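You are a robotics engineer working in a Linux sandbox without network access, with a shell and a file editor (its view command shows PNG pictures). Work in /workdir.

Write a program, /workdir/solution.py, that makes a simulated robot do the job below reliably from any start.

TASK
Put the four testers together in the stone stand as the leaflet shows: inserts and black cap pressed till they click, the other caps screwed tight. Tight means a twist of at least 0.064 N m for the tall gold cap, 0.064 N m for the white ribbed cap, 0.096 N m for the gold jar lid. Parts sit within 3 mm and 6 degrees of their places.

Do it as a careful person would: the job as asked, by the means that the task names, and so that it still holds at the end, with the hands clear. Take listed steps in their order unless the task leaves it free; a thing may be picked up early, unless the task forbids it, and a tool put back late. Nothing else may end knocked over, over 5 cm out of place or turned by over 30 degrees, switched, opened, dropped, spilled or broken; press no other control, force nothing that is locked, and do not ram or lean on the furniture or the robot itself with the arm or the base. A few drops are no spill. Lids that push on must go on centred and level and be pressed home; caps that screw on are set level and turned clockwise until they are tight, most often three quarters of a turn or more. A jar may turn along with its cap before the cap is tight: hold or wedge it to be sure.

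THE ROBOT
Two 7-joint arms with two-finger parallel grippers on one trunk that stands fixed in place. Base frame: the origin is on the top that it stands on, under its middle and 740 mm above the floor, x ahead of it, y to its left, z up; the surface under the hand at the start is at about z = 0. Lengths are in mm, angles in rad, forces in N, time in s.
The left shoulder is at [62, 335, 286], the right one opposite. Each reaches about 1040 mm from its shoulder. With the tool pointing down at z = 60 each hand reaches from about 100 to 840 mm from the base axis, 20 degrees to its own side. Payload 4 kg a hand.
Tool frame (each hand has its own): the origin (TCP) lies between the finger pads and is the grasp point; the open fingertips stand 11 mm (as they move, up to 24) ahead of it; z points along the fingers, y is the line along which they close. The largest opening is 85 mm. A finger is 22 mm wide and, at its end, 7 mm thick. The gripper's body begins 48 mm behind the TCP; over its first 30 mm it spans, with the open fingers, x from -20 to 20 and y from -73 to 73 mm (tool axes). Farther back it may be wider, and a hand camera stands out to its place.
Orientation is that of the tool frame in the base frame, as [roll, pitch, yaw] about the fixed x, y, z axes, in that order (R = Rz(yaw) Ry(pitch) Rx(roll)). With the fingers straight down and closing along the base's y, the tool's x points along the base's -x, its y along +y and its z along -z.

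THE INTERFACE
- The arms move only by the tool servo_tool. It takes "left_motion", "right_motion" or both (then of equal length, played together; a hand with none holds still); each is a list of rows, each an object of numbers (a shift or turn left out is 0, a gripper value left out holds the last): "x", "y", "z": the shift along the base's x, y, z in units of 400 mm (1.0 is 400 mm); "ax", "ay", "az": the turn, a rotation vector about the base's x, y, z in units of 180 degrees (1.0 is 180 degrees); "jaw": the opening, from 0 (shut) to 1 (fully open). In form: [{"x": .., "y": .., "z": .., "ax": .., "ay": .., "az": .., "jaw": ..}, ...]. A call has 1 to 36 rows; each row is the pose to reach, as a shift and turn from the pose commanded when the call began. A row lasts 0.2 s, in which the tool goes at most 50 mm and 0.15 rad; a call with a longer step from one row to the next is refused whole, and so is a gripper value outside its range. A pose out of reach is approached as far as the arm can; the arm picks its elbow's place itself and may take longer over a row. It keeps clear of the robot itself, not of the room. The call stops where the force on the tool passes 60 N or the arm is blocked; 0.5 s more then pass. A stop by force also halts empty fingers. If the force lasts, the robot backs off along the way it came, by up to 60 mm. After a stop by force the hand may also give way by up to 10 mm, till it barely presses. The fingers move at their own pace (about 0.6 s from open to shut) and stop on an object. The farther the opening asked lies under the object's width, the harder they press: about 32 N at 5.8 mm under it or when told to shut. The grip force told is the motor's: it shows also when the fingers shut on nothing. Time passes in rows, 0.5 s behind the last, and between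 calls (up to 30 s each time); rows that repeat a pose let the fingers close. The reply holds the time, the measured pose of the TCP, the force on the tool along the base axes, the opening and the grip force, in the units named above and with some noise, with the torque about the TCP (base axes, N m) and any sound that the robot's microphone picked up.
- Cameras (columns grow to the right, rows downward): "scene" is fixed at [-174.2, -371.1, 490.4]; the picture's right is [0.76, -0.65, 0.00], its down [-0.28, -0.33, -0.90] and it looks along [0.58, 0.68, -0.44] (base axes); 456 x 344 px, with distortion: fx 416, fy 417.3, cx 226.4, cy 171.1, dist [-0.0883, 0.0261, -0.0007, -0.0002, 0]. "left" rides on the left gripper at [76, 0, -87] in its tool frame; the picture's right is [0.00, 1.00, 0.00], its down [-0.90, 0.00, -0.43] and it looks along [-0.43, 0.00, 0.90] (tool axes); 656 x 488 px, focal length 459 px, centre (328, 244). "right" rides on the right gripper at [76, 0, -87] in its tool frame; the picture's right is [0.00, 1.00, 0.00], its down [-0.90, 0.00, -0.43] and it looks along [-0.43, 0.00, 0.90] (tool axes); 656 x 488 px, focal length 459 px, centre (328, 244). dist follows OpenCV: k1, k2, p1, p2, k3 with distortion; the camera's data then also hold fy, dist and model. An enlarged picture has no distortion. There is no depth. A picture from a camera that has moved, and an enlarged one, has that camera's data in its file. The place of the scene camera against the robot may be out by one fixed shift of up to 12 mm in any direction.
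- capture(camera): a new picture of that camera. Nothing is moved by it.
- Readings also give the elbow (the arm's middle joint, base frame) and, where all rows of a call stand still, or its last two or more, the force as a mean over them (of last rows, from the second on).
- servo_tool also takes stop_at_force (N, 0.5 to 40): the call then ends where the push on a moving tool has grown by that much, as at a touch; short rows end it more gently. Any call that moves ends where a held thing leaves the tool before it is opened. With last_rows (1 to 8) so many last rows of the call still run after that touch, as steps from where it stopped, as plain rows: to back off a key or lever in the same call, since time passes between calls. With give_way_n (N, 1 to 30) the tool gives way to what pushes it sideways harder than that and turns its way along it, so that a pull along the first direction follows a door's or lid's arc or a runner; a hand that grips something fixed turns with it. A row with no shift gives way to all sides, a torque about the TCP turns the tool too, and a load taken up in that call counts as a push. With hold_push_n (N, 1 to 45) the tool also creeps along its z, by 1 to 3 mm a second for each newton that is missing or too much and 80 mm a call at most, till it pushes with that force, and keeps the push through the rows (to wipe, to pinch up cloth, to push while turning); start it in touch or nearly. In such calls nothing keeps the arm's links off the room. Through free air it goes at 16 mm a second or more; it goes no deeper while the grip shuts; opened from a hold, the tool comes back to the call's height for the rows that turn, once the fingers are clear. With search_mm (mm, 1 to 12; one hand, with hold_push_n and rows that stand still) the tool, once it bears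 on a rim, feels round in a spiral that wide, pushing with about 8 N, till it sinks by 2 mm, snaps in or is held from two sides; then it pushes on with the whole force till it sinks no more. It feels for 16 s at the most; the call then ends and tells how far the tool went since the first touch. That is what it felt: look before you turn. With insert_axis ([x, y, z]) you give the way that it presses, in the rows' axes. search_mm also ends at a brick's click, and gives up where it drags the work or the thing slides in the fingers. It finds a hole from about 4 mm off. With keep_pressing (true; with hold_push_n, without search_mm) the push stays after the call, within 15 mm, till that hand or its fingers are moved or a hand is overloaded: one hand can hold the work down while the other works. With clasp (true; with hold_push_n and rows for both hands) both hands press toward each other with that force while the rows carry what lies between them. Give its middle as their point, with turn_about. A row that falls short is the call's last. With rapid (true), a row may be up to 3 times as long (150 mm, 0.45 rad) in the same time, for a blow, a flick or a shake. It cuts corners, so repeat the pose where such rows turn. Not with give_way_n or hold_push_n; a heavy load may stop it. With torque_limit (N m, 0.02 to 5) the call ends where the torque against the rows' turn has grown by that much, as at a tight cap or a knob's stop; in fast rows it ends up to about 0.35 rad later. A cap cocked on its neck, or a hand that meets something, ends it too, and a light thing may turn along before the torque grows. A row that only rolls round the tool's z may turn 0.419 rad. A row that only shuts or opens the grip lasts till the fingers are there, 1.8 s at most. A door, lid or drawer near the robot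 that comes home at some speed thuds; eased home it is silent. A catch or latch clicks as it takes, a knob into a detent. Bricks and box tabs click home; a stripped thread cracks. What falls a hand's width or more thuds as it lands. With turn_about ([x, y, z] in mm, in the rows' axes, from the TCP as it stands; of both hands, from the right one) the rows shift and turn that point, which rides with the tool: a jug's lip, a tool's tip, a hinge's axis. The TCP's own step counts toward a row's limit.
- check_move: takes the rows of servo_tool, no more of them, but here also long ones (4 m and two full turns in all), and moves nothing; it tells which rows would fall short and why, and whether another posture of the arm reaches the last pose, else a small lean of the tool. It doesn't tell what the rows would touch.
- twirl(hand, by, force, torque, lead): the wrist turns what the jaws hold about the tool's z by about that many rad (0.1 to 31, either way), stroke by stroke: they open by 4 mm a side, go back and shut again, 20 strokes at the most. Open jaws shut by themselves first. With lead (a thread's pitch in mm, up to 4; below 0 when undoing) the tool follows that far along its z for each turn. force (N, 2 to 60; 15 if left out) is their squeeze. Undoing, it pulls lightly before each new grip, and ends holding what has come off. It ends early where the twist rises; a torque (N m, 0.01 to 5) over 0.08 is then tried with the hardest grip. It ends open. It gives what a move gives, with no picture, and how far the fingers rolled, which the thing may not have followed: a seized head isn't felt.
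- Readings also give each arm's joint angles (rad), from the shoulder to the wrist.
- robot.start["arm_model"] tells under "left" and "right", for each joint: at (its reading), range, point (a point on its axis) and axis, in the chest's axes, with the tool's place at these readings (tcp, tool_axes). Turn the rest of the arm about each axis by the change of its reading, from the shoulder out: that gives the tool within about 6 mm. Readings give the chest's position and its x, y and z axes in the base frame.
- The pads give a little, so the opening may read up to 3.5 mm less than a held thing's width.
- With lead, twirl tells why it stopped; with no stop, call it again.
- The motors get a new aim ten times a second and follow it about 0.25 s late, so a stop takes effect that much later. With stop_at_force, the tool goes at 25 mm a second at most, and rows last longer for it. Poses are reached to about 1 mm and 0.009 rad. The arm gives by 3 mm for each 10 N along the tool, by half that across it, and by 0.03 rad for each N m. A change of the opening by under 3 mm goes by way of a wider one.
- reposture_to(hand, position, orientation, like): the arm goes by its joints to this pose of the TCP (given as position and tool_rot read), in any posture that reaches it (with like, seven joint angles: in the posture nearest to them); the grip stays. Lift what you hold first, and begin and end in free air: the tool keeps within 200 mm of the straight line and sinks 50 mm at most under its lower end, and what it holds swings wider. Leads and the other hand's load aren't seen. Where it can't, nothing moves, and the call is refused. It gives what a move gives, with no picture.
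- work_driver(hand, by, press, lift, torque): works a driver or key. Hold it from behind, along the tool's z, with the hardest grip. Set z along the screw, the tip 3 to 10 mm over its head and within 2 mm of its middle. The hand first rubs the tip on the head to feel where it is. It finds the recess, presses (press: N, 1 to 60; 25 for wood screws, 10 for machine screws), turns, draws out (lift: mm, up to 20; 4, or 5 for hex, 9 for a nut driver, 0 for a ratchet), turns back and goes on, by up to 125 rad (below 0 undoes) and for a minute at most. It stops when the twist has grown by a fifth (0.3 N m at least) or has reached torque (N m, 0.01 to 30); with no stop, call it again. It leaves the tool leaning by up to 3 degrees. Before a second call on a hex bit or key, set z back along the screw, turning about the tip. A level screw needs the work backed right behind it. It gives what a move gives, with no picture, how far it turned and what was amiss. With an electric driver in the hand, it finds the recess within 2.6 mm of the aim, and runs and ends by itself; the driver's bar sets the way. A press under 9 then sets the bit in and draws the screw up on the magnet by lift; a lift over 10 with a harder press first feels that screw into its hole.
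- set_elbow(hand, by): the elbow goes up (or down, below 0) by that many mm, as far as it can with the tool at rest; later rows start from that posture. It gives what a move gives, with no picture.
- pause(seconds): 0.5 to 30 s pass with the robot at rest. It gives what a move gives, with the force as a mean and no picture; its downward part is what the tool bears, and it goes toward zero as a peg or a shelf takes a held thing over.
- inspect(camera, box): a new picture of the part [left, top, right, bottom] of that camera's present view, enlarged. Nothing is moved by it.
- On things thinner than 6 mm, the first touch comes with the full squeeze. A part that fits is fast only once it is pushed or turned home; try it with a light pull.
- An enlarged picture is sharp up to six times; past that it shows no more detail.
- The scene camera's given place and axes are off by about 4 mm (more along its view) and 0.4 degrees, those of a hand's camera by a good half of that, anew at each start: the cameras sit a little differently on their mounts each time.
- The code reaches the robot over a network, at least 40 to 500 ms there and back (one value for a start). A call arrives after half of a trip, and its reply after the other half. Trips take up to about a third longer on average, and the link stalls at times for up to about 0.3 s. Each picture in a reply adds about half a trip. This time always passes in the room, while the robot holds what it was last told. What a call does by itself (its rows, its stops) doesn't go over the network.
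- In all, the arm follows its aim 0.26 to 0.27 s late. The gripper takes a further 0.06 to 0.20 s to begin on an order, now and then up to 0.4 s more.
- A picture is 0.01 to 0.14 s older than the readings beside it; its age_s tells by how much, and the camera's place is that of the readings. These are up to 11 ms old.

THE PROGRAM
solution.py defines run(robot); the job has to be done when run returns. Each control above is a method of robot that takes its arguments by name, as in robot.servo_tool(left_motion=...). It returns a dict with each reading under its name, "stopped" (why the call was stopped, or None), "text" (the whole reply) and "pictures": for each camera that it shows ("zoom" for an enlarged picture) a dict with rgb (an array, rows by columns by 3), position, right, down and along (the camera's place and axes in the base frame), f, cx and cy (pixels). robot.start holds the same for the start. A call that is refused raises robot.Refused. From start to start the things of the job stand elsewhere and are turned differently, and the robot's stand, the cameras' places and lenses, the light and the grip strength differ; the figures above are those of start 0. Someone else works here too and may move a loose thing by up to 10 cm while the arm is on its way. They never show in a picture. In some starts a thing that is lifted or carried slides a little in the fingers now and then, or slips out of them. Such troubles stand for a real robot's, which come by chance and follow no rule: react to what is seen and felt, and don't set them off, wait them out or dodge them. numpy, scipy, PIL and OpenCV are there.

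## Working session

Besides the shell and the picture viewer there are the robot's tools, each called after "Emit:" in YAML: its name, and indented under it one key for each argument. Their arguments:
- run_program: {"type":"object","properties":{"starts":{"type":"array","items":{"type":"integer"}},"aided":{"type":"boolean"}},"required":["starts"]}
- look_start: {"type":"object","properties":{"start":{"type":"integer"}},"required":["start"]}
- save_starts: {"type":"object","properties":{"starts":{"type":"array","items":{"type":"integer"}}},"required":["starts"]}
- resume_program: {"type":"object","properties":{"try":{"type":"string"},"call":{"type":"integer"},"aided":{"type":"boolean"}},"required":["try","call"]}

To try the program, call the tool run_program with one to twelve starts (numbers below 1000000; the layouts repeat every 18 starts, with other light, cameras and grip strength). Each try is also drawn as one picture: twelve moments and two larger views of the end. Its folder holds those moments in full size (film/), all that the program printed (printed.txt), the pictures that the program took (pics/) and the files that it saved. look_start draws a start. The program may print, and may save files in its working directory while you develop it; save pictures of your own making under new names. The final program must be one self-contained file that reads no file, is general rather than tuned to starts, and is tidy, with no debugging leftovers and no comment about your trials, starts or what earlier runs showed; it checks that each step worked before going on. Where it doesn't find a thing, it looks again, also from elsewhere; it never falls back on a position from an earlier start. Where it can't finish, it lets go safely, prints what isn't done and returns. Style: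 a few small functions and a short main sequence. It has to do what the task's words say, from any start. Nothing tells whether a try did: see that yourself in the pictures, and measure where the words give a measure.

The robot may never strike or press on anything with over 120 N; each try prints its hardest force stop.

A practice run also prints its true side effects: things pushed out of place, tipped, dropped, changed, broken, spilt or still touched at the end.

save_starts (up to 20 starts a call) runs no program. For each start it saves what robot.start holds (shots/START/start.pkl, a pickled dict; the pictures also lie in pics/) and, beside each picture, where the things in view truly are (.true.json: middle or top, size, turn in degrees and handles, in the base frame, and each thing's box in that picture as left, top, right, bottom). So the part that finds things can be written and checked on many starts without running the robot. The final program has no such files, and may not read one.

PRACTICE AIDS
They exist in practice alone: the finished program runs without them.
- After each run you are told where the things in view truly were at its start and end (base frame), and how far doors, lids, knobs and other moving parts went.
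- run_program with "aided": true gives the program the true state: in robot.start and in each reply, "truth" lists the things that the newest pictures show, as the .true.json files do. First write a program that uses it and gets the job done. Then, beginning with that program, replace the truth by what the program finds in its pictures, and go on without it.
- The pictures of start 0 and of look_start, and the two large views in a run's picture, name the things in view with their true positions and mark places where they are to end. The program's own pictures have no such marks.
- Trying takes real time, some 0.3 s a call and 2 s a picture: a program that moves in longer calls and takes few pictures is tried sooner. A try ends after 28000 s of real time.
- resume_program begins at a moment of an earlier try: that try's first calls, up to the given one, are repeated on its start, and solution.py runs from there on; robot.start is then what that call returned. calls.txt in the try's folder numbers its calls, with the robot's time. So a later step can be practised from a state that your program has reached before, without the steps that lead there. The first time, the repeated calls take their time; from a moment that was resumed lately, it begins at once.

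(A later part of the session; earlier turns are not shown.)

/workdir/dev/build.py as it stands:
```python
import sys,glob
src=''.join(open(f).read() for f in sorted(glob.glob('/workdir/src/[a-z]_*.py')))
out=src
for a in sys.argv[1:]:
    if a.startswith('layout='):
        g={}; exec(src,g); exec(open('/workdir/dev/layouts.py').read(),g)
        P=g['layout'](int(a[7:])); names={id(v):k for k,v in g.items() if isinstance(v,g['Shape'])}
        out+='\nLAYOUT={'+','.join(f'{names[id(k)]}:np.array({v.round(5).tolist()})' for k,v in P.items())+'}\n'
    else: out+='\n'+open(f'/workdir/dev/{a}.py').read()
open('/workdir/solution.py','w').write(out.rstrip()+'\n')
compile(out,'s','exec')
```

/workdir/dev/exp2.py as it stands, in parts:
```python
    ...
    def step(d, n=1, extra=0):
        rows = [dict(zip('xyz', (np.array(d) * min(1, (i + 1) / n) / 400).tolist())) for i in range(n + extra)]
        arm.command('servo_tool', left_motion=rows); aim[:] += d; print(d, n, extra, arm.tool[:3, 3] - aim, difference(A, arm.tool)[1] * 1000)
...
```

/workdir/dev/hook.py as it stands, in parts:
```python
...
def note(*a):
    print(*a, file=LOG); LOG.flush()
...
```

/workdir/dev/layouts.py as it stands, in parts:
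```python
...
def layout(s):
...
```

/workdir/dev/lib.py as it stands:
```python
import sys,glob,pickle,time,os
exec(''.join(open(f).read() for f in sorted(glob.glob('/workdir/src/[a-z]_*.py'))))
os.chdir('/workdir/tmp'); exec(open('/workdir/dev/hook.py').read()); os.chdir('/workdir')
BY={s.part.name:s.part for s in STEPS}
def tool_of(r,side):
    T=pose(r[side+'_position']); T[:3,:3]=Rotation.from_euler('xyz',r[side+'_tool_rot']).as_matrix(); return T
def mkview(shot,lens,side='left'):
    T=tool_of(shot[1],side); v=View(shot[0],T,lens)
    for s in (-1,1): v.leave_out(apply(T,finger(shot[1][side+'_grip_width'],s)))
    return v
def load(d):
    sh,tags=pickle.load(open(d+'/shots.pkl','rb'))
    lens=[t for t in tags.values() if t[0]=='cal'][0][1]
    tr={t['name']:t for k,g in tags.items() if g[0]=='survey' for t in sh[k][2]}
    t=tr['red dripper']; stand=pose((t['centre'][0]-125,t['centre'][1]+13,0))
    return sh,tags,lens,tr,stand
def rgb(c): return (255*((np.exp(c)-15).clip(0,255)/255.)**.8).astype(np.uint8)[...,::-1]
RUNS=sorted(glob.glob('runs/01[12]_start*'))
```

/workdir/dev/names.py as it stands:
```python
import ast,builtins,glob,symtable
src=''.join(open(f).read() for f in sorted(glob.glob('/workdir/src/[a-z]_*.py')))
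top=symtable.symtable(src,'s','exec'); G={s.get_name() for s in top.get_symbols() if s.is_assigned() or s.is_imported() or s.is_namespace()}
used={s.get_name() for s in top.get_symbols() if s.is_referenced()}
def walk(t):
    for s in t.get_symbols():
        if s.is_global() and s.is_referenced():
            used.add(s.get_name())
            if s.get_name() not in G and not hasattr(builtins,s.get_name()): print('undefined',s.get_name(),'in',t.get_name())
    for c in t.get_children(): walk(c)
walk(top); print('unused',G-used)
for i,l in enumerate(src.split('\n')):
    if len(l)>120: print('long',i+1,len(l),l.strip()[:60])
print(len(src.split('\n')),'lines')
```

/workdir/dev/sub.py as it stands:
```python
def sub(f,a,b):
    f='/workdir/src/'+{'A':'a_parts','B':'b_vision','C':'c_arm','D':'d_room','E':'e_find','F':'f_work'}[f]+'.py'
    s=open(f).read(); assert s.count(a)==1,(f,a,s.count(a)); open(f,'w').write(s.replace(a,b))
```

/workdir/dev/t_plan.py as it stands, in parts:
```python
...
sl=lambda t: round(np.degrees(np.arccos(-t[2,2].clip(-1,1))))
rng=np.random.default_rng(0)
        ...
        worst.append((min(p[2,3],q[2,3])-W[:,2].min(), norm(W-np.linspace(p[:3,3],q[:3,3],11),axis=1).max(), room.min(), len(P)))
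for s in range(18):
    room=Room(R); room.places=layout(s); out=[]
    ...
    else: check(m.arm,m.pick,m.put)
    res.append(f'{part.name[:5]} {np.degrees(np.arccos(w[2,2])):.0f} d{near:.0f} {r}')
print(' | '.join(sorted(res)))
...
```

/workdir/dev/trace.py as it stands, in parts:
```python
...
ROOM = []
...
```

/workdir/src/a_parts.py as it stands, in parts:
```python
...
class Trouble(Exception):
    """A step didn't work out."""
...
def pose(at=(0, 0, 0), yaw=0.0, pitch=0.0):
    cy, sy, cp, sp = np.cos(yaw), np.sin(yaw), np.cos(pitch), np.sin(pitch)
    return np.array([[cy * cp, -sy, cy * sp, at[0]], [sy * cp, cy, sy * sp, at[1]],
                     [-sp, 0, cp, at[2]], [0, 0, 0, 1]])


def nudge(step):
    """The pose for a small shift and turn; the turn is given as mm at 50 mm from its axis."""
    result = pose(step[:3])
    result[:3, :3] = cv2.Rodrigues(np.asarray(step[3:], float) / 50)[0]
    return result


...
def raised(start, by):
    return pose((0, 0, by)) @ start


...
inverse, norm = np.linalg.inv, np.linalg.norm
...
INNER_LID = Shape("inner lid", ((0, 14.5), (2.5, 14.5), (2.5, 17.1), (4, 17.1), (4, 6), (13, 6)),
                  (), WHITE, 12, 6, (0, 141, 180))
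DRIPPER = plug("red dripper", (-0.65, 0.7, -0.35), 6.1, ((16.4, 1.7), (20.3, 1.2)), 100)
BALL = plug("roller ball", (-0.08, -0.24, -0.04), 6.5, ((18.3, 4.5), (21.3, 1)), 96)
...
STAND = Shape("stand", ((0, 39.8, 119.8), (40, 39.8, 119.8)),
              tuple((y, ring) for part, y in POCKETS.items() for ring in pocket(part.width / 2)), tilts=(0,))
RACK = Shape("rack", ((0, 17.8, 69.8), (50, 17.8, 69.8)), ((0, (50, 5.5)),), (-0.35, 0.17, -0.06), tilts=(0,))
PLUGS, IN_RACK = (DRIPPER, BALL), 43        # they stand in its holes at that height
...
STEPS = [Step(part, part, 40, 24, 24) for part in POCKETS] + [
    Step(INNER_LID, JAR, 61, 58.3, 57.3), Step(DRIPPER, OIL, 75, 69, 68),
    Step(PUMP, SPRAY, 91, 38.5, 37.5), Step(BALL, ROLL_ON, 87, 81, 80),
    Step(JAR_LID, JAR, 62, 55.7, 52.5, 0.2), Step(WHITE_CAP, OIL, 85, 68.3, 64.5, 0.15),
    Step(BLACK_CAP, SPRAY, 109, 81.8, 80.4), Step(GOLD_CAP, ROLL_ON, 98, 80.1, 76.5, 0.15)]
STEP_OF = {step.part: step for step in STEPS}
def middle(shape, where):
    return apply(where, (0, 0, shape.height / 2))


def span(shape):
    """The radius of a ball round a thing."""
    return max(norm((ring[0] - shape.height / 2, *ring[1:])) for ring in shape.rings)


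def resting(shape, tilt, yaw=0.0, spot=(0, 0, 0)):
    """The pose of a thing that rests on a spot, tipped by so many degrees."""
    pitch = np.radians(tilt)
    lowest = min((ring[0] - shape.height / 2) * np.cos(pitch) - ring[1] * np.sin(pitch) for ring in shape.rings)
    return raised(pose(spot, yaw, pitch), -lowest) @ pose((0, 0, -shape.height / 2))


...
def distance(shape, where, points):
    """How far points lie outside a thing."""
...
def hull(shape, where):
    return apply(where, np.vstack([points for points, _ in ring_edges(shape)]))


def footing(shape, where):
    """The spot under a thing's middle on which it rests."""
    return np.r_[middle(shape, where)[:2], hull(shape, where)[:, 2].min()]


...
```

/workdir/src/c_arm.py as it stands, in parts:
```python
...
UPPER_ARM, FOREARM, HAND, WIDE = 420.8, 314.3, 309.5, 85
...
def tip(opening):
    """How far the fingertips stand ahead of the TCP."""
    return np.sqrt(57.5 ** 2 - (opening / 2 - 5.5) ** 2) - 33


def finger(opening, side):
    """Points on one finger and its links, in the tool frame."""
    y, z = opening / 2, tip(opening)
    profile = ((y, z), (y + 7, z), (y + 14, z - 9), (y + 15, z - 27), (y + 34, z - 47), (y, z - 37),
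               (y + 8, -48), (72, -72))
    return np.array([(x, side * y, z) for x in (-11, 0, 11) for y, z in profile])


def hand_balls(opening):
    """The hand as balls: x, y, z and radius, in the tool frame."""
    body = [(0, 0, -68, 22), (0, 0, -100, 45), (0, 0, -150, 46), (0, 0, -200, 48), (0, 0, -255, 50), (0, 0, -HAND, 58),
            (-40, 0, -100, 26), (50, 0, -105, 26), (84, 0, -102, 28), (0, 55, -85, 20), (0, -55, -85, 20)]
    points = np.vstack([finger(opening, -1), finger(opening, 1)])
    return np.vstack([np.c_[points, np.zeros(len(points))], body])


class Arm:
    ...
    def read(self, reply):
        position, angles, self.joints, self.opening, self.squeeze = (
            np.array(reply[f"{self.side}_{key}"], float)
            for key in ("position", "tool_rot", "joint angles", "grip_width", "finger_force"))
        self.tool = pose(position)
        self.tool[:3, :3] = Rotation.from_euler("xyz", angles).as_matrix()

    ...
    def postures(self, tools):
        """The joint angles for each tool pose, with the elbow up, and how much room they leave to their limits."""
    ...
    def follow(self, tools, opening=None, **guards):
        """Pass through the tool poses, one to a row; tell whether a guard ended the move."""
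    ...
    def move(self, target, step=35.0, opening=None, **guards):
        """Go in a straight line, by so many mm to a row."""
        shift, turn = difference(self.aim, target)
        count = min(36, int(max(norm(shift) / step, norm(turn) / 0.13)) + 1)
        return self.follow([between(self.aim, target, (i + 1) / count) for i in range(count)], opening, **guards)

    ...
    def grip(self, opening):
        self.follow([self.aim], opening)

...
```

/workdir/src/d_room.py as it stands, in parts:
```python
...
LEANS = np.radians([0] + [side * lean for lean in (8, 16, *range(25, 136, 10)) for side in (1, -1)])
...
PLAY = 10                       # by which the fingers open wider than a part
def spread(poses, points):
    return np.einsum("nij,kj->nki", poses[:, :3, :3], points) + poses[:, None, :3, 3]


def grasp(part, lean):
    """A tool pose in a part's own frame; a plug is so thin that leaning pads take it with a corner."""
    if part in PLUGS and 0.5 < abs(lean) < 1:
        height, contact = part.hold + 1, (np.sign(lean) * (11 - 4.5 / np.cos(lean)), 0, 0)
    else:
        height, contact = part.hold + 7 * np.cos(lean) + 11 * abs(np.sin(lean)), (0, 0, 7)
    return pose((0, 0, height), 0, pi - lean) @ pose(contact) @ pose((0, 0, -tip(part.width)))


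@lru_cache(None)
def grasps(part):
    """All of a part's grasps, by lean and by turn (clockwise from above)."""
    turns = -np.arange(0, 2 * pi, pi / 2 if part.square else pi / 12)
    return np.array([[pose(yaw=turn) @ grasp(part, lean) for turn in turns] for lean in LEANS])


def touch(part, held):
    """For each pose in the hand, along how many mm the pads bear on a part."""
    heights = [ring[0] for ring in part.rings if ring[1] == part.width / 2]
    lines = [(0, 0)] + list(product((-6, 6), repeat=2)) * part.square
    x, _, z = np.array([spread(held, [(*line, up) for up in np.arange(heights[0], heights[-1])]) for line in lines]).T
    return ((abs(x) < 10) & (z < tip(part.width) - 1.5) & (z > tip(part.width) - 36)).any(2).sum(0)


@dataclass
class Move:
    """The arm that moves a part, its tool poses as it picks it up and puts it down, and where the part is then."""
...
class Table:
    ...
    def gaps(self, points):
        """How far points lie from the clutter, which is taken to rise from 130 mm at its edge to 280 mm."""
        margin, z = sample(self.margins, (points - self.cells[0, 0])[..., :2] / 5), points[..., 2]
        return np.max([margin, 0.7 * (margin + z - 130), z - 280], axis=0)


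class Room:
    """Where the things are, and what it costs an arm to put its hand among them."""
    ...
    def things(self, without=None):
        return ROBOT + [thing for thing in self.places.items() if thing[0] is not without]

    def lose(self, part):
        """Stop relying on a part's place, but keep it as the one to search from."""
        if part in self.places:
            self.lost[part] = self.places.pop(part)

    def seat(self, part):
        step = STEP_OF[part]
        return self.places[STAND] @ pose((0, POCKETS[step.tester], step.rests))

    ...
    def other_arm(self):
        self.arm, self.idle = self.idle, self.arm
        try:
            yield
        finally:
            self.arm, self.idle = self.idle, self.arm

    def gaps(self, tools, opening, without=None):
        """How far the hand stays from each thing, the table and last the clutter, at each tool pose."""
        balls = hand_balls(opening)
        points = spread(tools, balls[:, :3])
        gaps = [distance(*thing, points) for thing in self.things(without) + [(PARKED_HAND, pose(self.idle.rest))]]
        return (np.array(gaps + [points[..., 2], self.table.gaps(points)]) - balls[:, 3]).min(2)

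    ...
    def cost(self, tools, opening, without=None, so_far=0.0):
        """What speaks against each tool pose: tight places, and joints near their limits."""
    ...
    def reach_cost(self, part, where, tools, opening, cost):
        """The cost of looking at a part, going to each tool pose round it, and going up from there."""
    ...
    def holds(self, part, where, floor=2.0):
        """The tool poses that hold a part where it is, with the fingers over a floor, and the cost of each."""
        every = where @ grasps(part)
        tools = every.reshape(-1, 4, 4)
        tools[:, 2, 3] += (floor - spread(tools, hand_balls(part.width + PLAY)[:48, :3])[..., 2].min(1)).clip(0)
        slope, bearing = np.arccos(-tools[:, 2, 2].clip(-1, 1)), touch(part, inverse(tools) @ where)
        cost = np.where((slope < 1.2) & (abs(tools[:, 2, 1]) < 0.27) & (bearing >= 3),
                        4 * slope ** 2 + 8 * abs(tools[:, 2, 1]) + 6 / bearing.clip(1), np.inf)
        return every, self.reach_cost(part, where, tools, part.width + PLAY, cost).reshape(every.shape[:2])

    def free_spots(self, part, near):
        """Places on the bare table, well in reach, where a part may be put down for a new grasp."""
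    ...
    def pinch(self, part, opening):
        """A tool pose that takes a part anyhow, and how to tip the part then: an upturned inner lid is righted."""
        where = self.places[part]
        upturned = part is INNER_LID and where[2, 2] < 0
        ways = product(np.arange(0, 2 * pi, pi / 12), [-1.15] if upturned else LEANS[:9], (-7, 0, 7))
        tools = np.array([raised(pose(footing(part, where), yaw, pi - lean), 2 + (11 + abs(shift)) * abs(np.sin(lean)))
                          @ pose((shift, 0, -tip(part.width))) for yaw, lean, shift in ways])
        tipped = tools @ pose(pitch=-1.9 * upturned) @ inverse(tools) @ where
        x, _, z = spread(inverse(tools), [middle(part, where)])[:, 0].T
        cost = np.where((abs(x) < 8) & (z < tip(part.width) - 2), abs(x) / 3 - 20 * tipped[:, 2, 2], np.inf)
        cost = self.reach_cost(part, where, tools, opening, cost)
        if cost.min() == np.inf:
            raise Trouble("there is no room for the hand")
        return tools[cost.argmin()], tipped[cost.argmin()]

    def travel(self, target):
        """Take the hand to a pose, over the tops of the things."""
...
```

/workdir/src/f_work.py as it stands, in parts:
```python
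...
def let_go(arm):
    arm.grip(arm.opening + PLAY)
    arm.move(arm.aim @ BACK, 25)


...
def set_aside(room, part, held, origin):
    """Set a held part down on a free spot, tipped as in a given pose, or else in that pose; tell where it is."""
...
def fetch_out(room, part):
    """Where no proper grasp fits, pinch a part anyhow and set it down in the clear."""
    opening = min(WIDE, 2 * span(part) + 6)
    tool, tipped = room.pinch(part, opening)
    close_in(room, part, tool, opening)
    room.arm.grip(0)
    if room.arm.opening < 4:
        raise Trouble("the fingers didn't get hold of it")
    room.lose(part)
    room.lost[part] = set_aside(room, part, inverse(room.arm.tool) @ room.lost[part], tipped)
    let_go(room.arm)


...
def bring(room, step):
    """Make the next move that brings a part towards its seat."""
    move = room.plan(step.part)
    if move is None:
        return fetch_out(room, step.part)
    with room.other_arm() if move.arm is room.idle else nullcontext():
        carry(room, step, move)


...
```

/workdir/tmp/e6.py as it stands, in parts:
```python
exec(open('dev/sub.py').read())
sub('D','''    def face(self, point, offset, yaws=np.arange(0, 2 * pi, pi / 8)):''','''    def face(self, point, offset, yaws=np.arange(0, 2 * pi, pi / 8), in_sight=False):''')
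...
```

```bash
cat /tmp/bash_jobs.1000/86f32fbf485d/stdout /tmp/bash_jobs.1000/86f32fbf485d/stderr
```

```text
0 8/8 25/25 16/16 8/8 0/0 0/0 56/35 8/8 8/8 8/8 35/35 35/35
1 25/25 8/8 8/8 8/8 0/0 0/0 ? 0/0 8/8 8/8 35/35 35/35
2 8/8 8/8 0/0 8/8 0/0 0/0 16/5> 45/45 0/0 35/35 16/16 35/35 35/35
3 16/16 8/8 8/8 8/8 NONE 8/8 5/5> 35/55 0/0 16/16 8/8 35/35 35/35
4 8/8 16/16 35/35 16/16 0/0 0/0 16/5> 45/45 0/0 8/8 8/8 35/35 35/35
5 25/25 8/8 8/8 35/35 8/8 0/0 15/15> 45/45 0/0 8/8 0/0 35/35 35/35
6 8/8 8/8 8/8 8/8 0/0 0/0 35/35> 45/45 0/0 8/8 8/8 35/35 35/35
7 16/16 8/8 25/25 16/16 0/0 0/0 45/45 0/0 8/8 0/0 35/35 35/35
8 8/8 35/35 16/16 8/8 0/0 0/0 5/5> 35/55 8/8 8/8 25/25 35/35 35/35
9 8/8 16/16 16/16 8/8 R0/0> 0/0 0/0 15/15> 35/55 8/8 8/8 ? 35/35 35/35
10 8/8 8/8 ? 16/16 0/0 0/0 5/5> 45/45 0/0 35/35 8/8 0/0 35/35
11 8/8 16/16 16/16 8/8 0/0 0/0 R16/5> 35/55 8/8 8/8 ? 35/35 35/35
12 8/8 8/8 8/8 8/8 0/0 0/0 45/45 0/0 8/8 8/8 35/35 35/35
13 25/25 8/8 16/16 16/16 8/8 0/0 ? 8/8 8/8 35/35 35/35 35/35
14 8/8 8/8 8/8 25/25 0/0 0/0 45/45 0/0 35/35 16/16 45/45 35/35
15 8/8 25/25 8/8 8/8 0/0 0/0 56/35 0/0 35/35 0/0 35/35 0/0
16 25/25 8/8 8/8 8/8 0/0 0/0 45/45 0/0 35/35 8/8 35/35 35/35
17 8/8 8/8 16/16 8/8 NONE 0/0 35/55 8/8 25/25 8/8 35/35 35/35
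sink [ 9.36 10.15 10.73 12.31] stray [34.51 35.68 39.1  51.94] room [0.09 0.24 0.29 0.3 ] [  0   0 148 120  33]
inner 141 d136 NONE | inner 141 d16 NONE | inner 141 d16 NONE | inner 141 d22 NONE | inner 141 d23 NONE | inner 141 d29 NONE | inner 141 d30 NONE | inner 141 d36 NONE | inner 141 d37 NONE | inner 141 d40 NONE | inner 141 d48 NONE | inner 141 d57 NONE | inner 180 d20 NONE | inner 180 d21 NONE | inner 180 d33 NONE | inner 180 d43 NONE | inner 180 d51 NONE | inner 180 d53 NONE | inner 180 d64 NONE | inner 180 d65 NONE | red d 100 d10 pinch8:100 | red d 100 d15 NONE | red d 100 d15 pinch0:100 | red d 100 d17 pinch0:100 | red d 100 d17 pinch8:100 | red d 100 d18 NONE | red d 100 d18 plan | red d 100 d18 plan | red d 100 d21 pinch8:100 | red d 100 d23 plan | red d 100 d25 pinch0:100 | red d 100 d25 pinch0:100 | red d 100 d27 plan | red d 100 d28 plan | red d 100 d33 plan | red d 100 d33 plan | red d 100 d40 plan | red d 100 d41 plan | red d 100 d52 plan | red d 100 d73 plan | rolle 96 d11 pinch0:96 | rolle 96 d11 pinch8:96 | rolle 96 d14 pinch8:96 | rolle 96 d14 pinch8:96 | rolle 96 d18 pinch0:96 | rolle 96 d19 pinch0:96 | rolle 96 d20 pinch0:96 | rolle 96 d22 pinch8:96 | rolle 96 d24 plan | rolle 96 d25 pinch0:96 | rolle 96 d27 plan | rolle 96 d29 plan | rolle 96 d30 pinch8:96 | rolle 96 d32 pinch0:96 | rolle 96 d32 plan | rolle 96 d34 plan | rolle 96 d37 plan | rolle 96 d46 plan | rolle 96 d49 plan | rolle 96 d73 plan
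sink [ 5.27  5.63 10.   14.85] stray [21.67 24.43 26.28 27.85] room [0.06 0.14 0.22 0.44] [ 0  0 13 14]

real	15m26.978s
user	15m10.199s
sys	0m8.822s
```

```bash
cd /workdir; cat > tmp/e7.py <<'E'
exec(open('dev/sub.py').read())
sub('D','''@dataclass
class Move:''','''def kept_over(floor, tools, opening):
    """The tool poses, each raised as far as it takes for the fingers to stay over a floor."""
    lowest = spread(tools, np.vstack([finger(opening, -1), finger(opening, 1)]))[..., 2].min(1)
    return np.array([raised(tool, by) for tool, by in zip(tools, (floor - lowest).clip(0))])


@dataclass
class Move:''')
sub('D','''        tools = every.reshape(-1, 4, 4)
        tools[:, 2, 3] += (floor - spread(tools, hand_balls(part.width + PLAY)[:48, :3])[..., 2].min(1)).clip(0)
''','''        tools = kept_over(floor, every.reshape(-1, 4, 4), part.width + PLAY)
''')
sub('D','''        every = where @ grasps(part)
        tools = kept_over(floor, every.reshape(-1, 4, 4), part.width + PLAY)
''','''        tools = kept_over(floor, where @ grasps(part).reshape(-1, 4, 4), part.width + PLAY)
''')
sub('D','''        return every, self.reach_cost(part, where, tools, part.width + PLAY, cost).reshape(every.shape[:2])
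''','''        cost = self.reach_cost(part, where, tools, part.width + PLAY, cost)
        return tools.reshape(len(LEANS), -1, 4, 4), cost.reshape(len(LEANS), -1)
''')
sub('D','''    return np.array([raised(tool, by) for tool, by in zip(tools, (floor - lowest).clip(0))])
''','''    return tools + (floor - lowest).clip(0)[:, None, None] * (pose((0, 0, 1)) - pose())
''')
sub('D','''        tools = np.array([raised(pose(footing(part, where), yaw, pi - lean), 2 + (11 + abs(shift)) * abs(np.sin(lean)))
                          @ pose((shift, 0, -tip(part.width))) for yaw, lean, shift in ways])
''','''        tools = [pose(middle(part, where), yaw, pi - lean) @ pose((shift, 0, -15)) for yaw, lean, shift in ways]
        tools = kept_over(footing(part, where)[2] + 2, np.array(tools), part.width)
''')
sub('D','''(abs(x) < 8) & (z < tip(part.width) - 2)''','''(abs(x) < 9) & (z < tip(part.width) - 2)''')
E
python tmp/e7.py; cat > dev/t_plan2.py <<'E'
exec(open('/workdir/dev/t_plan.py').read().split('for s in range(18)')[0])
for s in (3,17):
    room=Room(R); room.places=layout(s)
    for st in STEPS[:4]: room.places[st.part]=room.seat(st.part)
    w=room.places[INNER_LID]; print(s,middle(INNER_LID,w),sorted((round(float(distance(*t,middle(INNER_LID,w)[None])[0])),t[0].name) for t in room.things(INNER_LID))[:3], room.holds(INNER_LID,w)[1].min(1)[:9], room.holds(INNER_LID,room.seat(INNER_LID))[1].min(1)[:9])
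    with room.other_arm(): print(room.holds(INNER_LID,w)[1].min(1)[:9])
res=[]
for i in range(30):
    s=i%18; room=Room(R); room.places=layout(s); part=INNER_LID
    for st in STEPS[:4]: room.places[st.part]=room.seat(st.part)
    while True:
        w=resting(part,part.tilts[1+i%2],rng.uniform(0,7),room.places[STAND][:3,3]+rng.normal(0,1,3)*(100,140,0))
        if all(distance(*t,hull(part,w)).min()>.3 for t in room.things(part)) and w[0,3]<520: break
    room.places[part]=w; near=min(distance(*t,middle(part,w)[None])[0] for t in room.things(part))
    try:
        t,tp=room.pinch(part,min(WIDE,2*span(part)+6)); held=inverse(t)@w
        places=np.array([pose(spot,yaw)@pose(-footing(part,tp))@tp for spot in room.free_spots(part,w) for yaw in np.arange(8)*pi/4]); c=room.cost(places@inverse(held),22)
        r=f'pinch{sl(t)}:{np.degrees(np.arccos(tp[2,2])):.0f} put {c.min():.0f} {sl(places[0]@inverse(held))}'
    except Trouble: r='NONE'
    res.append(f'{np.degrees(np.arccos(w[2,2])):.0f} d{near:.0f} {r}')
print(' | '.join(sorted(res)))
E
export OMP_NUM_THREADS=1; time python dev/t_plan2.py
```

```text
3 [211.  288.    6.5] [(72, 'stand'), (93, 'cream jar'), (98, 'spray pump')] [inf inf inf inf inf inf inf inf inf] [inf inf inf inf inf inf inf inf inf]
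[ inf 2.71 2.78  inf  inf  inf  inf  inf  inf]
17 [125.  402.    6.5] [(42, 'arm base'), (123, 'stand'), (152, 'gold jar lid')] [inf inf inf inf inf inf inf inf inf] [3.01 3.3  3.33  inf  inf  inf  inf  inf  inf]
[inf inf inf inf inf inf inf inf inf]
141 d102 NONE | 141 d109 NONE | 141 d153 NONE | 141 d18 NONE | 141 d208 NONE | 141 d22 NONE | 141 d23 NONE | 141 d23 NONE | 141 d26 NONE | 141 d26 NONE | 141 d32 NONE | 141 d32 NONE | 141 d33 NONE | 141 d44 NONE | 141 d55 NONE | 180 d106 NONE | 180 d109 NONE | 180 d119 NONE | 180 d19 NONE | 180 d23 NONE | 180 d24 NONE | 180 d27 NONE | 180 d38 NONE | 180 d40 NONE | 180 d47 NONE | 180 d53 NONE | 180 d63 NONE | 180 d64 NONE | 180 d80 NONE | 180 d84 NONE
real	0m3.672s
user	0m3.030s
sys	0m0.301s
```

```bash
cd /workdir; ls -d runs/*_start{3,21,39,17,35} 2>/dev/null; grep -h -A3 "STEP inner" runs/*_start{3,21,39,17,35}/log.txt 2>/dev/null | cut -c1-170 | grep -v "^--" | head -16; grep -n -A8 "^def grasp(" tmp/src_v12/*.py | cut -c1-170; grep -n "INNER_LID =" -A2 tmp/src_v12/a*.py; grep -n -A14 "def holds" tmp/src_v12/*.py | cut -c1-190
```

```text
runs/010_start21
runs/011_start21
122:INNER_LID = Shape("inner lid", ((0, 14.5), (2.5, 14.5), (2.5, 17.1), (4, 17.1), (4, 6), (13, 6)),
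123-                  (), WHITE, 12, 6, (0, 141, 180))
124-DRIPPER = plug("red dripper", (-0.65, 0.7, -0.35), 6.1, ((16.4, 1.7), (20.4, 1.3)))
tmp/src_v12/d_room.py:73:    def holds(self, part, where, floor=2.0):
tmp/src_v12/d_room.py-74-        """The tool poses that hold a part where it is, with the fingers over a floor, and the cost of each."""
tmp/src_v12/d_room.py-75-        every = where @ grasps(part)
tmp/src_v12/d_room.py-76-        tools = every.reshape(-1, 4, 4)
tmp/src_v12/d_room.py-77-        tools[:, 2, 3] += (floor - spread(tools, hand_balls(part.width + PLAY)[:48, :3])[..., 2].min(1)).clip(0)
tmp/src_v12/d_room.py-78-        slope, bearing = np.arccos(-tools[:, 2, 2].clip(-1, 1)), touch(part, inverse(tools) @ where)
tmp/src_v12/d_room.py-79-        cost = np.where((slope < 1.2) & (abs(tools[:, 2, 1]) < 0.27) & (bearing >= 3),
tmp/src_v12/d_room.py-80-                        4 * slope ** 2 + 8 * abs(tools[:, 2, 1]) + 6 / bearing.clip(1), np.inf)
tmp/src_v12/d_room.py-81-        for way in (tools, tools @ between(pose(), BACK, 0.3), tools @ BACK, raised(tools, 60)):
tmp/src_v12/d_room.py-82-            cost = self.cost(way, part.width + PLAY, (part,), cost)
tmp/src_v12/d_room.py-83-        return every, cost.reshape(every.shape[:2])
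tmp/src_v12/d_room.py-84-
tmp/src_v12/d_room.py-85-    def free_spots(self, part):
tmp/src_v12/d_room.py-86-        """Places on the bare table, well in reach, where a part may be put down for a new grasp."""
tmp/src_v12/d_room.py-87-        spots = grid(np.arange(150, 500, 20), np.arange(-200, 700, 20) * self.arm.sign).reshape(-1, 3)
```

```bash
cd /workdir; grep -n -i "inner\|lid" runs/011_start21/log.txt runs/011_start21/printed.txt | cut -c1-200 | head; grep -n -A9 "def grasp" runs/011_start21/solution.py | cut -c1-170 | head -30; grep -n "INNER_LID =" -A2 runs/011_start21/solution.py; grep -n -A8 "def grasps" tmp/src_v12/*.py | cut -c1-170; ls runs | tr '\n' ' '
```

```text
493:def grasps(part):
494-    """Tool poses in a part's own frame, by lean and by turn (clockwise from above)."""
495-    turns = -np.arange(0, 2 * pi, pi / 2 if part.square else pi / 12)
496-    return np.array([[pose((0, 0, part.hold + 7 * np.cos(lean) + 11 * abs(np.sin(lean))), turn, pi - lean)
497-                      @ pose((0, 0, 7 - tip(part.width))) for turn in turns] for lean in LEANS])
498-
499-
500-def touch(part, held):
501-    """For each pose in the hand, along how many mm the pads bear on a part."""
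502-    heights = [ring[0] for ring in part.rings if ring[1] == part.width / 2]
107:INNER_LID = Shape("inner lid", ((0, 14.5), (2.5, 14.5), (2.5, 17.2), (4, 17.2), (4, 6), (13.5, 6)), (), 12, 6)
108-DRIPPER = Shape("red dripper", ((0, 5), (7, 5), (7, 7.3), (8.2, 7.3), (8.2, 6.2), (16, 6.2), (16.3, 1.8), (20.4, 1.1)),
109-                (), 12.4, 9)
tmp/src_v12/d_room.py:18:def grasps(part):
tmp/src_v12/d_room.py-19-    """Tool poses in a part's own frame, by lean and by turn (clockwise from above)."""
tmp/src_v12/d_room.py-20-    turns = -np.arange(0, 2 * pi, pi / 2 if part.square else pi / 12)
tmp/src_v12/d_room.py-21-    return np.array([[pose((0, 0, part.hold + 7 * np.cos(lean) + 11 * abs(np.sin(lean))), turn, pi - lean)
tmp/src_v12/d_room.py-22-                      @ pose((0, 0, 7 - tip(part.width))) for turn in turns] for lean in LEANS])
tmp/src_v12/d_room.py-23-
tmp/src_v12/d_room.py-24-
tmp/src_v12/d_room.py-25-def touch(part, held):
tmp/src_v12/d_room.py-26-    """For each pose in the hand, along how many mm the pads bear on a part."""
002_start1 003_start0 004_start0 006_start1 007_start1 007_start19 007_start37 008_start12 009_start12 010_start20 010_start21 010_start29 011_start20 011_start21 011_start29 012_start22 012_start23 012_start24 012_start25 012_start26 012_start27 013_start40 013_start41 014_start42 014_start43 014_start44 014_start45 015_start46 015_start47 016_start48 016_start49 016_start50 017_start48 017_start49 017_start50 
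```

```bash
cd /workdir; cat > tmp/e8.py <<'E'
exec(open('dev/sub.py').read())
s=open('src/d_room.py').read()
a=s.index('def grasp(part, lean)'); b=s.index('@lru_cache(None)\ndef grasps')
s=s[:a]+'''def grasp(part, lean):
    """A tool pose in a part's own frame; a plug or a knob is so small that leaning pads take it near a corner."""
    if part in PLUGS and 0.5 < abs(lean) < 1:
        height, contact = part.hold + 1, (np.sign(lean) * (11 - 4.5 / np.cos(lean)), 0, 0)
    elif part is INNER_LID and abs(lean) > 0.3:
        height, contact = part.hold - 0.5 + 2 * abs(np.sin(lean)), (-np.sign(lean) * 9, 0, 0)
    else:
        height, contact = part.hold + 7 * np.cos(lean) + 11 * abs(np.sin(lean)), (0, 0, 7)
    return pose((0, 0, height), 0, pi - lean) @ pose(contact) @ pose((0, 0, -tip(part.width)))


'''+s[b:]
open('src/d_room.py','w').write(s)
E
python tmp/e8.py; cat > tmp/t.py <<'E'
exec(open('/workdir/dev/t_plan.py').read().split('for s in range(18)')[0])
print(np.degrees(LEANS[:13]).round(), touch(INNER_LID,inverse(grasps(INNER_LID)[:13,0])))
room=Room(R); room.places=layout(0); room.places={k:room.places[k] for k in (STAND,RACK)}
w=resting(INNER_LID,180,0,(400,0,0)); room.places[INNER_LID]=w
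for sh in (-7,0,7):
  tools=kept_over(2,np.array([pose(middle(INNER_LID,w),y,pi+1.15)@pose((sh,0,-15)) for y in np.arange(0,2*pi,pi/6)]),12)
  print(sh,spread(inverse(tools),[middle(INNER_LID,w)])[0,0],tip(12),room.arm.postures(tools)[1],room.gaps(tools,42,INNER_LID)[-2,0])
E
export OMP_NUM_THREADS=1; python tmp/t.py
```

```text
[  0.   8.  -8.  16. -16.  25. -25.  35. -35.  45. -45.  55. -55.] [5 4 4 2 2 4 4 4 4 3 3 3 3]
-7 [-7.43  0.   21.46] 24.4978260458602 [-0.31  0.28  0.09 -0.1  -0.07 -0.11 -0.07  0.07  0.28 -0.25 -0.54 -0.55] 0.38564408955927476
0 [-8.6   0.   18.85] 24.4978260458602 [-0.28  0.28  0.08 -0.1  -0.05 -0.1  -0.07  0.07  0.28 -0.23 -0.54 -0.54] 0.38564408955927476
7 [-9.77  0.   16.24] 24.4978260458602 [-0.25  0.28  0.08 -0.1  -0.04 -0.08 -0.07  0.06  0.27 -0.21 -0.54 -0.54] 0.38564408955927476
```

```bash
cd /workdir; sed -i 's/part is INNER_LID and abs(lean) > 0.3/part is INNER_LID and abs(lean) > 0.2/; s/\[-1.15\] if upturned/[-1.05] if upturned/' src/d_room.py; export OMP_NUM_THREADS=1; python tmp/t.py | head -1; time python dev/t_plan2.py
```

```text
[  0.   8.  -8.  16. -16.  25. -25.  35. -35.  45. -45.  55. -55.] [5 4 4 5 5 4 4 4 4 3 3 3 3]
3 [211.  288.    6.5] [(72, 'stand'), (93, 'cream jar'), (98, 'spray pump')] [ inf  inf  inf  inf  inf 3.49  inf 4.19  inf] [ inf  inf  inf 3.52 4.2  4.15 5.3  4.92  inf]
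[ inf 2.71 2.78 2.7  2.8  3.44 3.56 4.19 4.18]
17 [125.  402.    6.5] [(42, 'arm base'), (123, 'stand'), (152, 'gold jar lid')] [inf inf inf inf inf inf inf 4.5 inf] [3.01 3.3  3.33 3.41 3.44 4.14 4.19 4.87 5.36]
[inf inf inf inf inf inf inf inf inf]
141 d102 NONE | 141 d109 NONE | 141 d153 pinch60:32 put inf 49 | 141 d18 NONE | 141 d208 pinch60:74 put 2 49 | 141 d22 pinch60:36 put inf 49 | 141 d23 NONE | 141 d23 NONE | 141 d26 NONE | 141 d26 NONE | 141 d32 NONE | 141 d32 pinch60:32 put inf 49 | 141 d33 NONE | 141 d44 pinch60:75 put 2 49 | 141 d55 pinch60:66 put 2 49 | 180 d106 NONE | 180 d109 NONE | 180 d119 NONE | 180 d19 NONE | 180 d23 NONE | 180 d24 NONE | 180 d27 NONE | 180 d38 NONE | 180 d40 NONE | 180 d47 NONE | 180 d53 NONE | 180 d63 pinch60:71 put inf 49 | 180 d64 NONE | 180 d80 NONE | 180 d84 pinch60:71 put inf 49
real	0m3.622s
user	0m3.495s
sys	0m0.117s
```

```bash
cd /workdir; sed -i 's/\[-1.05\] if upturned/[-0.55, -0.75] if upturned/; s/pitch=-1.9 \* upturned/pitch=-1.3 * upturned/' src/d_room.py; export OMP_NUM_THREADS=1; python dev/t_plan2.py | tail -1
```

```text
141 d102 NONE | 141 d109 NONE | 141 d153 pinch32:67 put 1 43 | 141 d18 NONE | 141 d208 pinch32:84 put 1 43 | 141 d22 pinch32:67 put 1 43 | 141 d23 NONE | 141 d23 pinch32:67 put 1 43 | 141 d26 NONE | 141 d26 pinch32:74 put 1 43 | 141 d32 NONE | 141 d32 pinch32:67 put 1 43 | 141 d33 pinch32:69 put 1 43 | 141 d44 pinch32:84 put 1 43 | 141 d55 pinch32:71 put 1 43 | 180 d106 NONE | 180 d109 NONE | 180 d119 NONE | 180 d19 NONE | 180 d23 NONE | 180 d24 NONE | 180 d27 pinch43:106 put 1 32 | 180 d38 NONE | 180 d40 NONE | 180 d47 pinch43:106 put 1 32 | 180 d53 pinch43:106 put 1 32 | 180 d63 pinch43:106 put 1 32 | 180 d64 NONE | 180 d80 NONE | 180 d84 pinch43:106 put 1 32
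```

```bash
cd /workdir; cat > tmp/t.py <<'E'
exec(open('/workdir/dev/t_plan.py').read().split('for s in range(18)')[0])
room=Room(R); room.places=layout(0); room.places={k:room.places[k] for k in (STAND,RACK)}
w=resting(INNER_LID,180,0,(400,0,0)); room.places[INNER_LID]=w; op=2*span(INNER_LID)+6
for ln in (0,.3,.55,.75):
 for sh in (-7,0,7):
  tools=kept_over(2,np.array([pose(middle(INNER_LID,w),y,pi+ln)@pose((sh,0,-15)) for y in np.arange(0,2*pi,pi/3)]),12)
  print(ln,sh,spread(inverse(tools),[middle(INNER_LID,w)])[0,0],room.arm.postures(tools)[1],room.gaps(tools,op,INNER_LID)[-2,0].round(1), room.reach_cost(INNER_LID,w,tools,op,np.zeros(6)))
E
export OMP_NUM_THREADS=1; python tmp/t.py
```

```text
0 -7 [ 7.  0. 20.] [0.44 0.42 0.41 0.41 0.43 0.03] 4.0 [1.58 1.58 1.58 1.58 1.58 4.48]
0 0 [ 0.  0. 20.] [0.42 0.42 0.42 0.42 0.42 0.04] 4.0 [1.58 1.58 1.58 1.58 1.58 4.37]
0 7 [-7.  0. 20.] [0.41 0.43 0.44 0.44 0.42 0.04] 4.0 [1.59 1.58 1.58 1.58 1.58 4.26]
0.3 -7 [ 4.08  0.   24.45] [ 0.27  0.42 -0.06  0.16  0.62 -0.06] 3.9 [1.81 1.61  inf 1.98 1.59  inf]
0.3 0 [-2.31  0.   22.47] [ 0.27  0.42 -0.05  0.16  0.63 -0.05] 3.9 [1.8  1.61  inf 1.97 1.59  inf]
0.3 7 [-8.7  0.  20.5] [ 0.28  0.42 -0.04  0.16  0.63 -0.05] 3.9 [1.79 1.61  inf 1.96 1.59  inf]
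0.55 -7 [ 0.2   0.   26.09] [ 0.2   0.51 -0.14  0.29  0.42 -0.07] 3.7 [2.09 1.66  inf 1.82 1.69  inf]
0.55 0 [-4.89  0.   22.97] [ 0.2   0.51 -0.12  0.28  0.43 -0.07] 3.7 [2.09 1.66  inf 1.82 1.69  inf]
0.55 7 [-9.97  0.   19.85] [ 0.2   0.52 -0.1   0.28  0.43 -0.07] 3.7 [2.09 1.66  inf 1.83 1.69  inf]
0.75 -7 [-3.03  0.   25.77] [ 0.19  0.3  -0.14 -0.08  0.34 -0.06] 3.5 [ inf 1.84  inf  inf 1.83  inf]
0.75 0 [-6.78  0.   22.28] [ 0.19  0.3  -0.15 -0.07  0.34 -0.07] 3.5 [3.09 1.84  inf  inf 1.83  inf]
0.75 7 [-10.53   0.    18.79] [ 0.18  0.3  -0.16 -0.07  0.34 -0.07] 3.5 [2.89 1.84  inf  inf 1.83  inf]
```

```bash
cd /workdir; python - <<'E'
exec(open('dev/sub.py').read())
sub('D','(z < tip(part.width) - 2), abs(x) / 3 - 20 * tipped[:, 2, 2], np.inf)','(z < tip(part.width)), abs(x) / 3 + z - 20 * tipped[:, 2, 2], np.inf)')
sub('D','[-0.55, -0.75] if upturned','[-0.6] if upturned')
sub('F','''    if move is None:
        return fetch_out(room, step.part)
''','''    if move is None:
        fetch_out(room, step.part)
        raise Trouble("no grasp fits it as it lies")
''')
sub('F','''    room.lost[part] = set_aside(room, part, inverse(room.arm.tool) @ room.lost[part], tipped)
    let_go(room.arm)
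''','''    room.lost[part] = set_aside(room, part, inverse(room.arm.tool) @ room.lost[part], tipped)
    let_go(room.arm)
''')
E
export OMP_NUM_THREADS=1; python dev/t_plan2.py | tail -1; python dev/names.py
cat > dev/drop.py <<'E'
DROPS = {INNER_LID: 1, DRIPPER: 1, BALL: 1}
STEPS = [s for s in STEPS if s.part in DROPS or s.part in {STEP_OF[p].tester for p in DROPS}]
_lih2 = look_in_hand
def look_in_hand(arm, part, held):
    v = _lih2(arm, part, held); room = ROOM[0]
    if DROPS.get(part):
        DROPS[part] -= 1; rng = np.random.default_rng(int(abs(arm.joints[0]) * 1e4 + arm.robot.last['t'] * 10))
        arm.move(raised(arm.aim, rng.uniform(80, 130)), 20)
        if part is INNER_LID:
            spot = next(room.free_spots(part, arm.aim))
            tools = np.array([pose(spot + (0, 0, 70), yaw, pi + 1.15) for yaw in np.arange(0, 6.2, .2)])
            room.travel(tools[room.cost(tools, 30).argmin()]); arm.grip(40); arm.grip(40)
        else:
            v = rng.normal(0, 1, 3) * (5, 5, 0); w = rng.normal(0, 1, 3) * (2, 2, 0)
            way = [pose(v * k) @ arm.aim @ nudge(np.r_[0, 0, 0, w * k]) for k in range(1, 6)]
            arm.follow(way[:2]); arm.follow(way[2:], part.width + 25)
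        note('DROP', part.name, middle(part, arm.tool @ held)); room.lost[part] = arm.tool @ held
        raise Trouble('dropped')
    return v
_ds = do_step
def do_step(room, step):
    if step.tester is not step.part and step.tester not in room.places: return
    try: _ds(room, step)
    except Trouble as e:
        note('FAILED', step.part.name, e); print('FAILED', step.part.name, e); room.lose(step.part)
E
python dev/build.py hook trace drop
```

```text
141 d102 NONE | 141 d109 NONE | 141 d153 pinch34:67 put inf 40 | 141 d18 NONE | 141 d208 pinch34:84 put inf 40 | 141 d22 pinch34:67 put inf 40 | 141 d23 NONE | 141 d23 NONE | 141 d26 NONE | 141 d26 pinch34:69 put inf 40 | 141 d32 NONE | 141 d32 pinch34:67 put inf 40 | 141 d33 pinch34:69 put 1 40 | 141 d44 pinch34:85 put inf 40 | 141 d55 pinch34:71 put inf 40 | 180 d106 NONE | 180 d109 NONE | 180 d119 NONE | 180 d19 NONE | 180 d23 NONE | 180 d24 NONE | 180 d27 pinch34:106 put 1 40 | 180 d38 NONE | 180 d40 pinch34:106 put 1 40 | 180 d47 pinch34:106 put 1 40 | 180 d53 pinch34:106 put 1 40 | 180 d63 pinch34:106 put 1 40 | 180 d64 NONE | 180 d80 NONE | 180 d84 pinch34:106 put 1 40
unused {'run'}
1257 lines
```

Emit:
run_program:
  starts: [49,35,39]
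  aided: true

```text
start 49: the program ran to its end; ended at 946 s after 430 calls; force stops 0; side effects: none; picture: runs/018_start49/film.png
truly, at the start (base frame, mm): square roll-on bottle middle [233.0, 459.0, 32.0], turned 6.0 degrees; square spray bottle middle [316.0, 399.0, 34.0], turned 38.0 degrees; square oil bottle middle [367.0, 431.0, 26.0], turned -95.0 degrees; square cream jar middle [116.0, 216.0, 19.0], turned 57.0 degrees; roller ball middle [401.0, 313.0, 54.0], turned -90.0 degrees; tall gold cap middle [408.0, 60.0, 15.0], turned 149.0 degrees; spray pump middle [110.0, 104.0, 10.0], turned -133.0 degrees; black spray cap middle [496.0, 187.0, 16.0], turned -40.0 degrees; red dripper middle [401.0, 217.0, 53.0], turned -90.0 degrees; white ribbed cap middle [175.0, 333.0, 14.0], turned -159.0 degrees; inner lid middle [190.0, 121.0, 7.0], turned 67.0 degrees; gold jar lid middle [367.0, -18.0, 11.0], turned 51.0 degrees; teal t-shirt middle [445.0, 704.0, 18.0]; yellow basket middle [436.0, 705.0, 23.0], turned 90.0 degrees; tester leaflet middle [636.0, 245.0, 133.0], turned -87.0 degrees; pocket divider middle [446.0, -160.0, 42.0], turned 90.0 degrees
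truly, at the end (base frame, mm): square roll-on bottle middle [276.0, 318.0, 56.0], turned 0.0 degrees; square spray bottle middle [316.0, 399.0, 34.0], turned 38.0 degrees; square oil bottle middle [275.0, 207.0, 50.0], turned -180.0 degrees; square cream jar middle [276.0, 150.0, 43.0], turned 90.0 degrees; roller ball middle [438.0, 329.0, 7.0], turned -110.0 degrees; tall gold cap middle [408.0, 60.0, 15.0], turned 149.0 degrees; spray pump middle [110.0, 104.0, 10.0], turned -133.0 degrees; black spray cap middle [496.0, 187.0, 16.0], turned -40.0 degrees; red dripper middle [424.0, 169.0, 8.0], turned -56.0 degrees; white ribbed cap middle [175.0, 333.0, 14.0], turned -159.0 degrees; inner lid middle [276.0, 150.0, 64.0], turned 49.0 degrees; gold jar lid middle [367.0, -18.0, 11.0], turned 51.0 degrees; right post wall middle [278.0, -285.0, 90.0], turned -90.0 degrees
find inner lid 278.3
find red dripper 405.0
FAILED red dripper it's nowhere to be seen
find roller ball 627.0
find roller ball 722.1
find roller ball 783.1
find roller ball 878.9
FAILED roller ball reposture_to was refused: it found no way there; nothing moved
The four testers are together.

start 35: the program ran to its end; ended at 1113 s after 424 calls; force stops 0; side effects: none; picture: runs/018_start35/film.png
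truly, at the start (base frame, mm): square roll-on bottle middle [354.0, 132.0, 32.0], turned -133.0 degrees; square spray bottle middle [199.0, 459.0, 34.0], turned -166.0 degrees; square oil bottle middle [366.0, 395.0, 26.0], turned 167.0 degrees; square cream jar middle [491.0, 442.0, 19.0], turned 37.0 degrees; roller ball middle [401.0, 313.0, 54.0], turned -90.0 degrees; tall gold cap middle [430.0, -35.0, 15.0], turned -45.0 degrees; spray pump middle [390.0, 469.0, 10.0], turned -144.0 degrees; black spray cap middle [386.0, 45.0, 16.0], turned 130.0 degrees; red dripper middle [401.0, 217.0, 53.0], turned -90.0 degrees; white ribbed cap middle [492.0, 345.0, 14.0], turned 96.0 degrees; inner lid middle [125.0, 402.0, 7.0], turned -161.0 degrees; gold jar lid middle [126.0, 229.0, 11.0], turned 57.0 degrees; brush cup middle [266.0, -80.0, 50.0], turned -85.0 degrees; pocket divider middle [446.0, -160.0, 42.0], turned 90.0 degrees; pocket front middle [401.0, -160.0, 32.0], turned 90.0 degrees; sloping side wall middle [278.0, -162.0, 52.0], turned -90.0 degrees
truly, at the end (base frame, mm): square roll-on bottle middle [276.0, 318.0, 56.0], turned -91.0 degrees; square spray bottle middle [199.0, 459.0, 34.0], turned -166.0 degrees; square oil bottle middle [276.0, 206.0, 50.0], turned 90.0 degrees; square cream jar middle [276.0, 150.0, 43.0], turned -180.0 degrees; roller ball middle [276.0, 318.0, 91.0], turned -120.0 degrees; tall gold cap middle [430.0, -35.0, 15.0], turned -45.0 degrees; spray pump middle [479.0, 137.0, 10.0], turned -74.0 degrees; black spray cap middle [386.0, 45.0, 16.0], turned 130.0 degrees; red dripper middle [276.0, 206.0, 78.0], turned 120.0 degrees; white ribbed cap middle [492.0, 345.0, 14.0], turned 96.0 degrees; inner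 lid middle [87.0, -217.0, 9.0], turned 35.0 degrees; gold jar lid middle [126.0, 229.0, 11.0], turned 57.0 degrees; right post wall middle [278.0, -285.0, 90.0], turned -90.0 degrees
find inner lid 285.4
fetch inner lid
find inner lid 376.6
fetch inner lid
find inner lid 456.2
fetch inner lid
find inner lid 539.6
fetch inner lid
FAILED inner lid reposture_to was refused: it found no way there; nothing moved
find red dripper 653.8
find roller ball 854.3
put back roller ball 988.5
find roller ball 1014.8
The four testers are together.

start 39: the program ran to its end; ended at 1305 s after 544 calls; force stops 0; side effects: none; picture: runs/018_start39/film.png
truly, at the start (base frame, mm): square roll-on bottle middle [467.0, 434.0, 32.0], turned -59.0 degrees; square spray bottle middle [391.0, 721.0, 34.0], turned 150.0 degrees; square oil bottle middle [301.0, 454.0, 26.0], turned -90.0 degrees; square cream jar middle [78.0, 656.0, 19.0], turned -49.0 degrees; roller ball middle [351.0, 563.0, 54.0], turned -90.0 degrees; tall gold cap middle [43.0, 432.0, 15.0], turned -58.0 degrees; spray pump middle [332.0, 242.0, 10.0], turned -78.0 degrees; black spray cap middle [428.0, 598.0, 16.0], turned -3.0 degrees; red dripper middle [351.0, 467.0, 53.0], turned -90.0 degrees; white ribbed cap middle [302.0, 577.0, 14.0], turned -36.0 degrees; inner lid middle [212.0, 288.0, 7.0], turned -91.0 degrees; gold jar lid middle [434.0, 367.0, 11.0], turned 55.0 degrees; tester leaflet middle [597.0, 474.0, 133.0], turned -91.0 degrees; pocket divider middle [396.0, -6.0, 42.0], turned -90.0 degrees; pocket divider middle [396.0, 90.0, 42.0], turned 90.0 degrees; arched mirror middle [440.0, 42.0, 43.0], turned -90.0 degrees
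truly, at the end (base frame, mm): square roll-on bottle middle [226.0, 568.0, 56.0], turned 180.0 degrees; square spray bottle middle [391.0, 721.0, 34.0], turned 150.0 degrees; square oil bottle middle [226.0, 456.0, 50.0], turned 0.0 degrees; square cream jar middle [226.0, 400.0, 43.0], turned -90.0 degrees; roller ball middle [226.0, 568.0, 91.0], turned 4.0 degrees; tall gold cap middle [43.0, 432.0, 15.0], turned -58.0 degrees; spray pump middle [332.0, 242.0, 10.0], turned -78.0 degrees; black spray cap middle [428.0, 598.0, 16.0], turned -3.0 degrees; red dripper middle [226.0, 456.0, 78.0], turned -51.0 degrees; white ribbed cap middle [302.0, 577.0, 14.0], turned -36.0 degrees; inner lid middle [226.0, 400.0, 64.0], turned -109.0 degrees; gold jar lid middle [434.0, 367.0, 11.0], turned 55.0 degrees
find cream jar 164.3
put back roll-on bottle 327.5
put back roll-on bottle 369.6
find inner lid 469.1
fetch inner lid
put back inner lid 555.1
find inner lid 586.9
find red dripper 697.6
find roller ball 800.4
fetch roller ball
put back roller ball 871.7
find roller ball 896.4
put back roller ball 1036.5
find roller ball 1084.1
find roller ball 1213.2
The four testers are together.
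```

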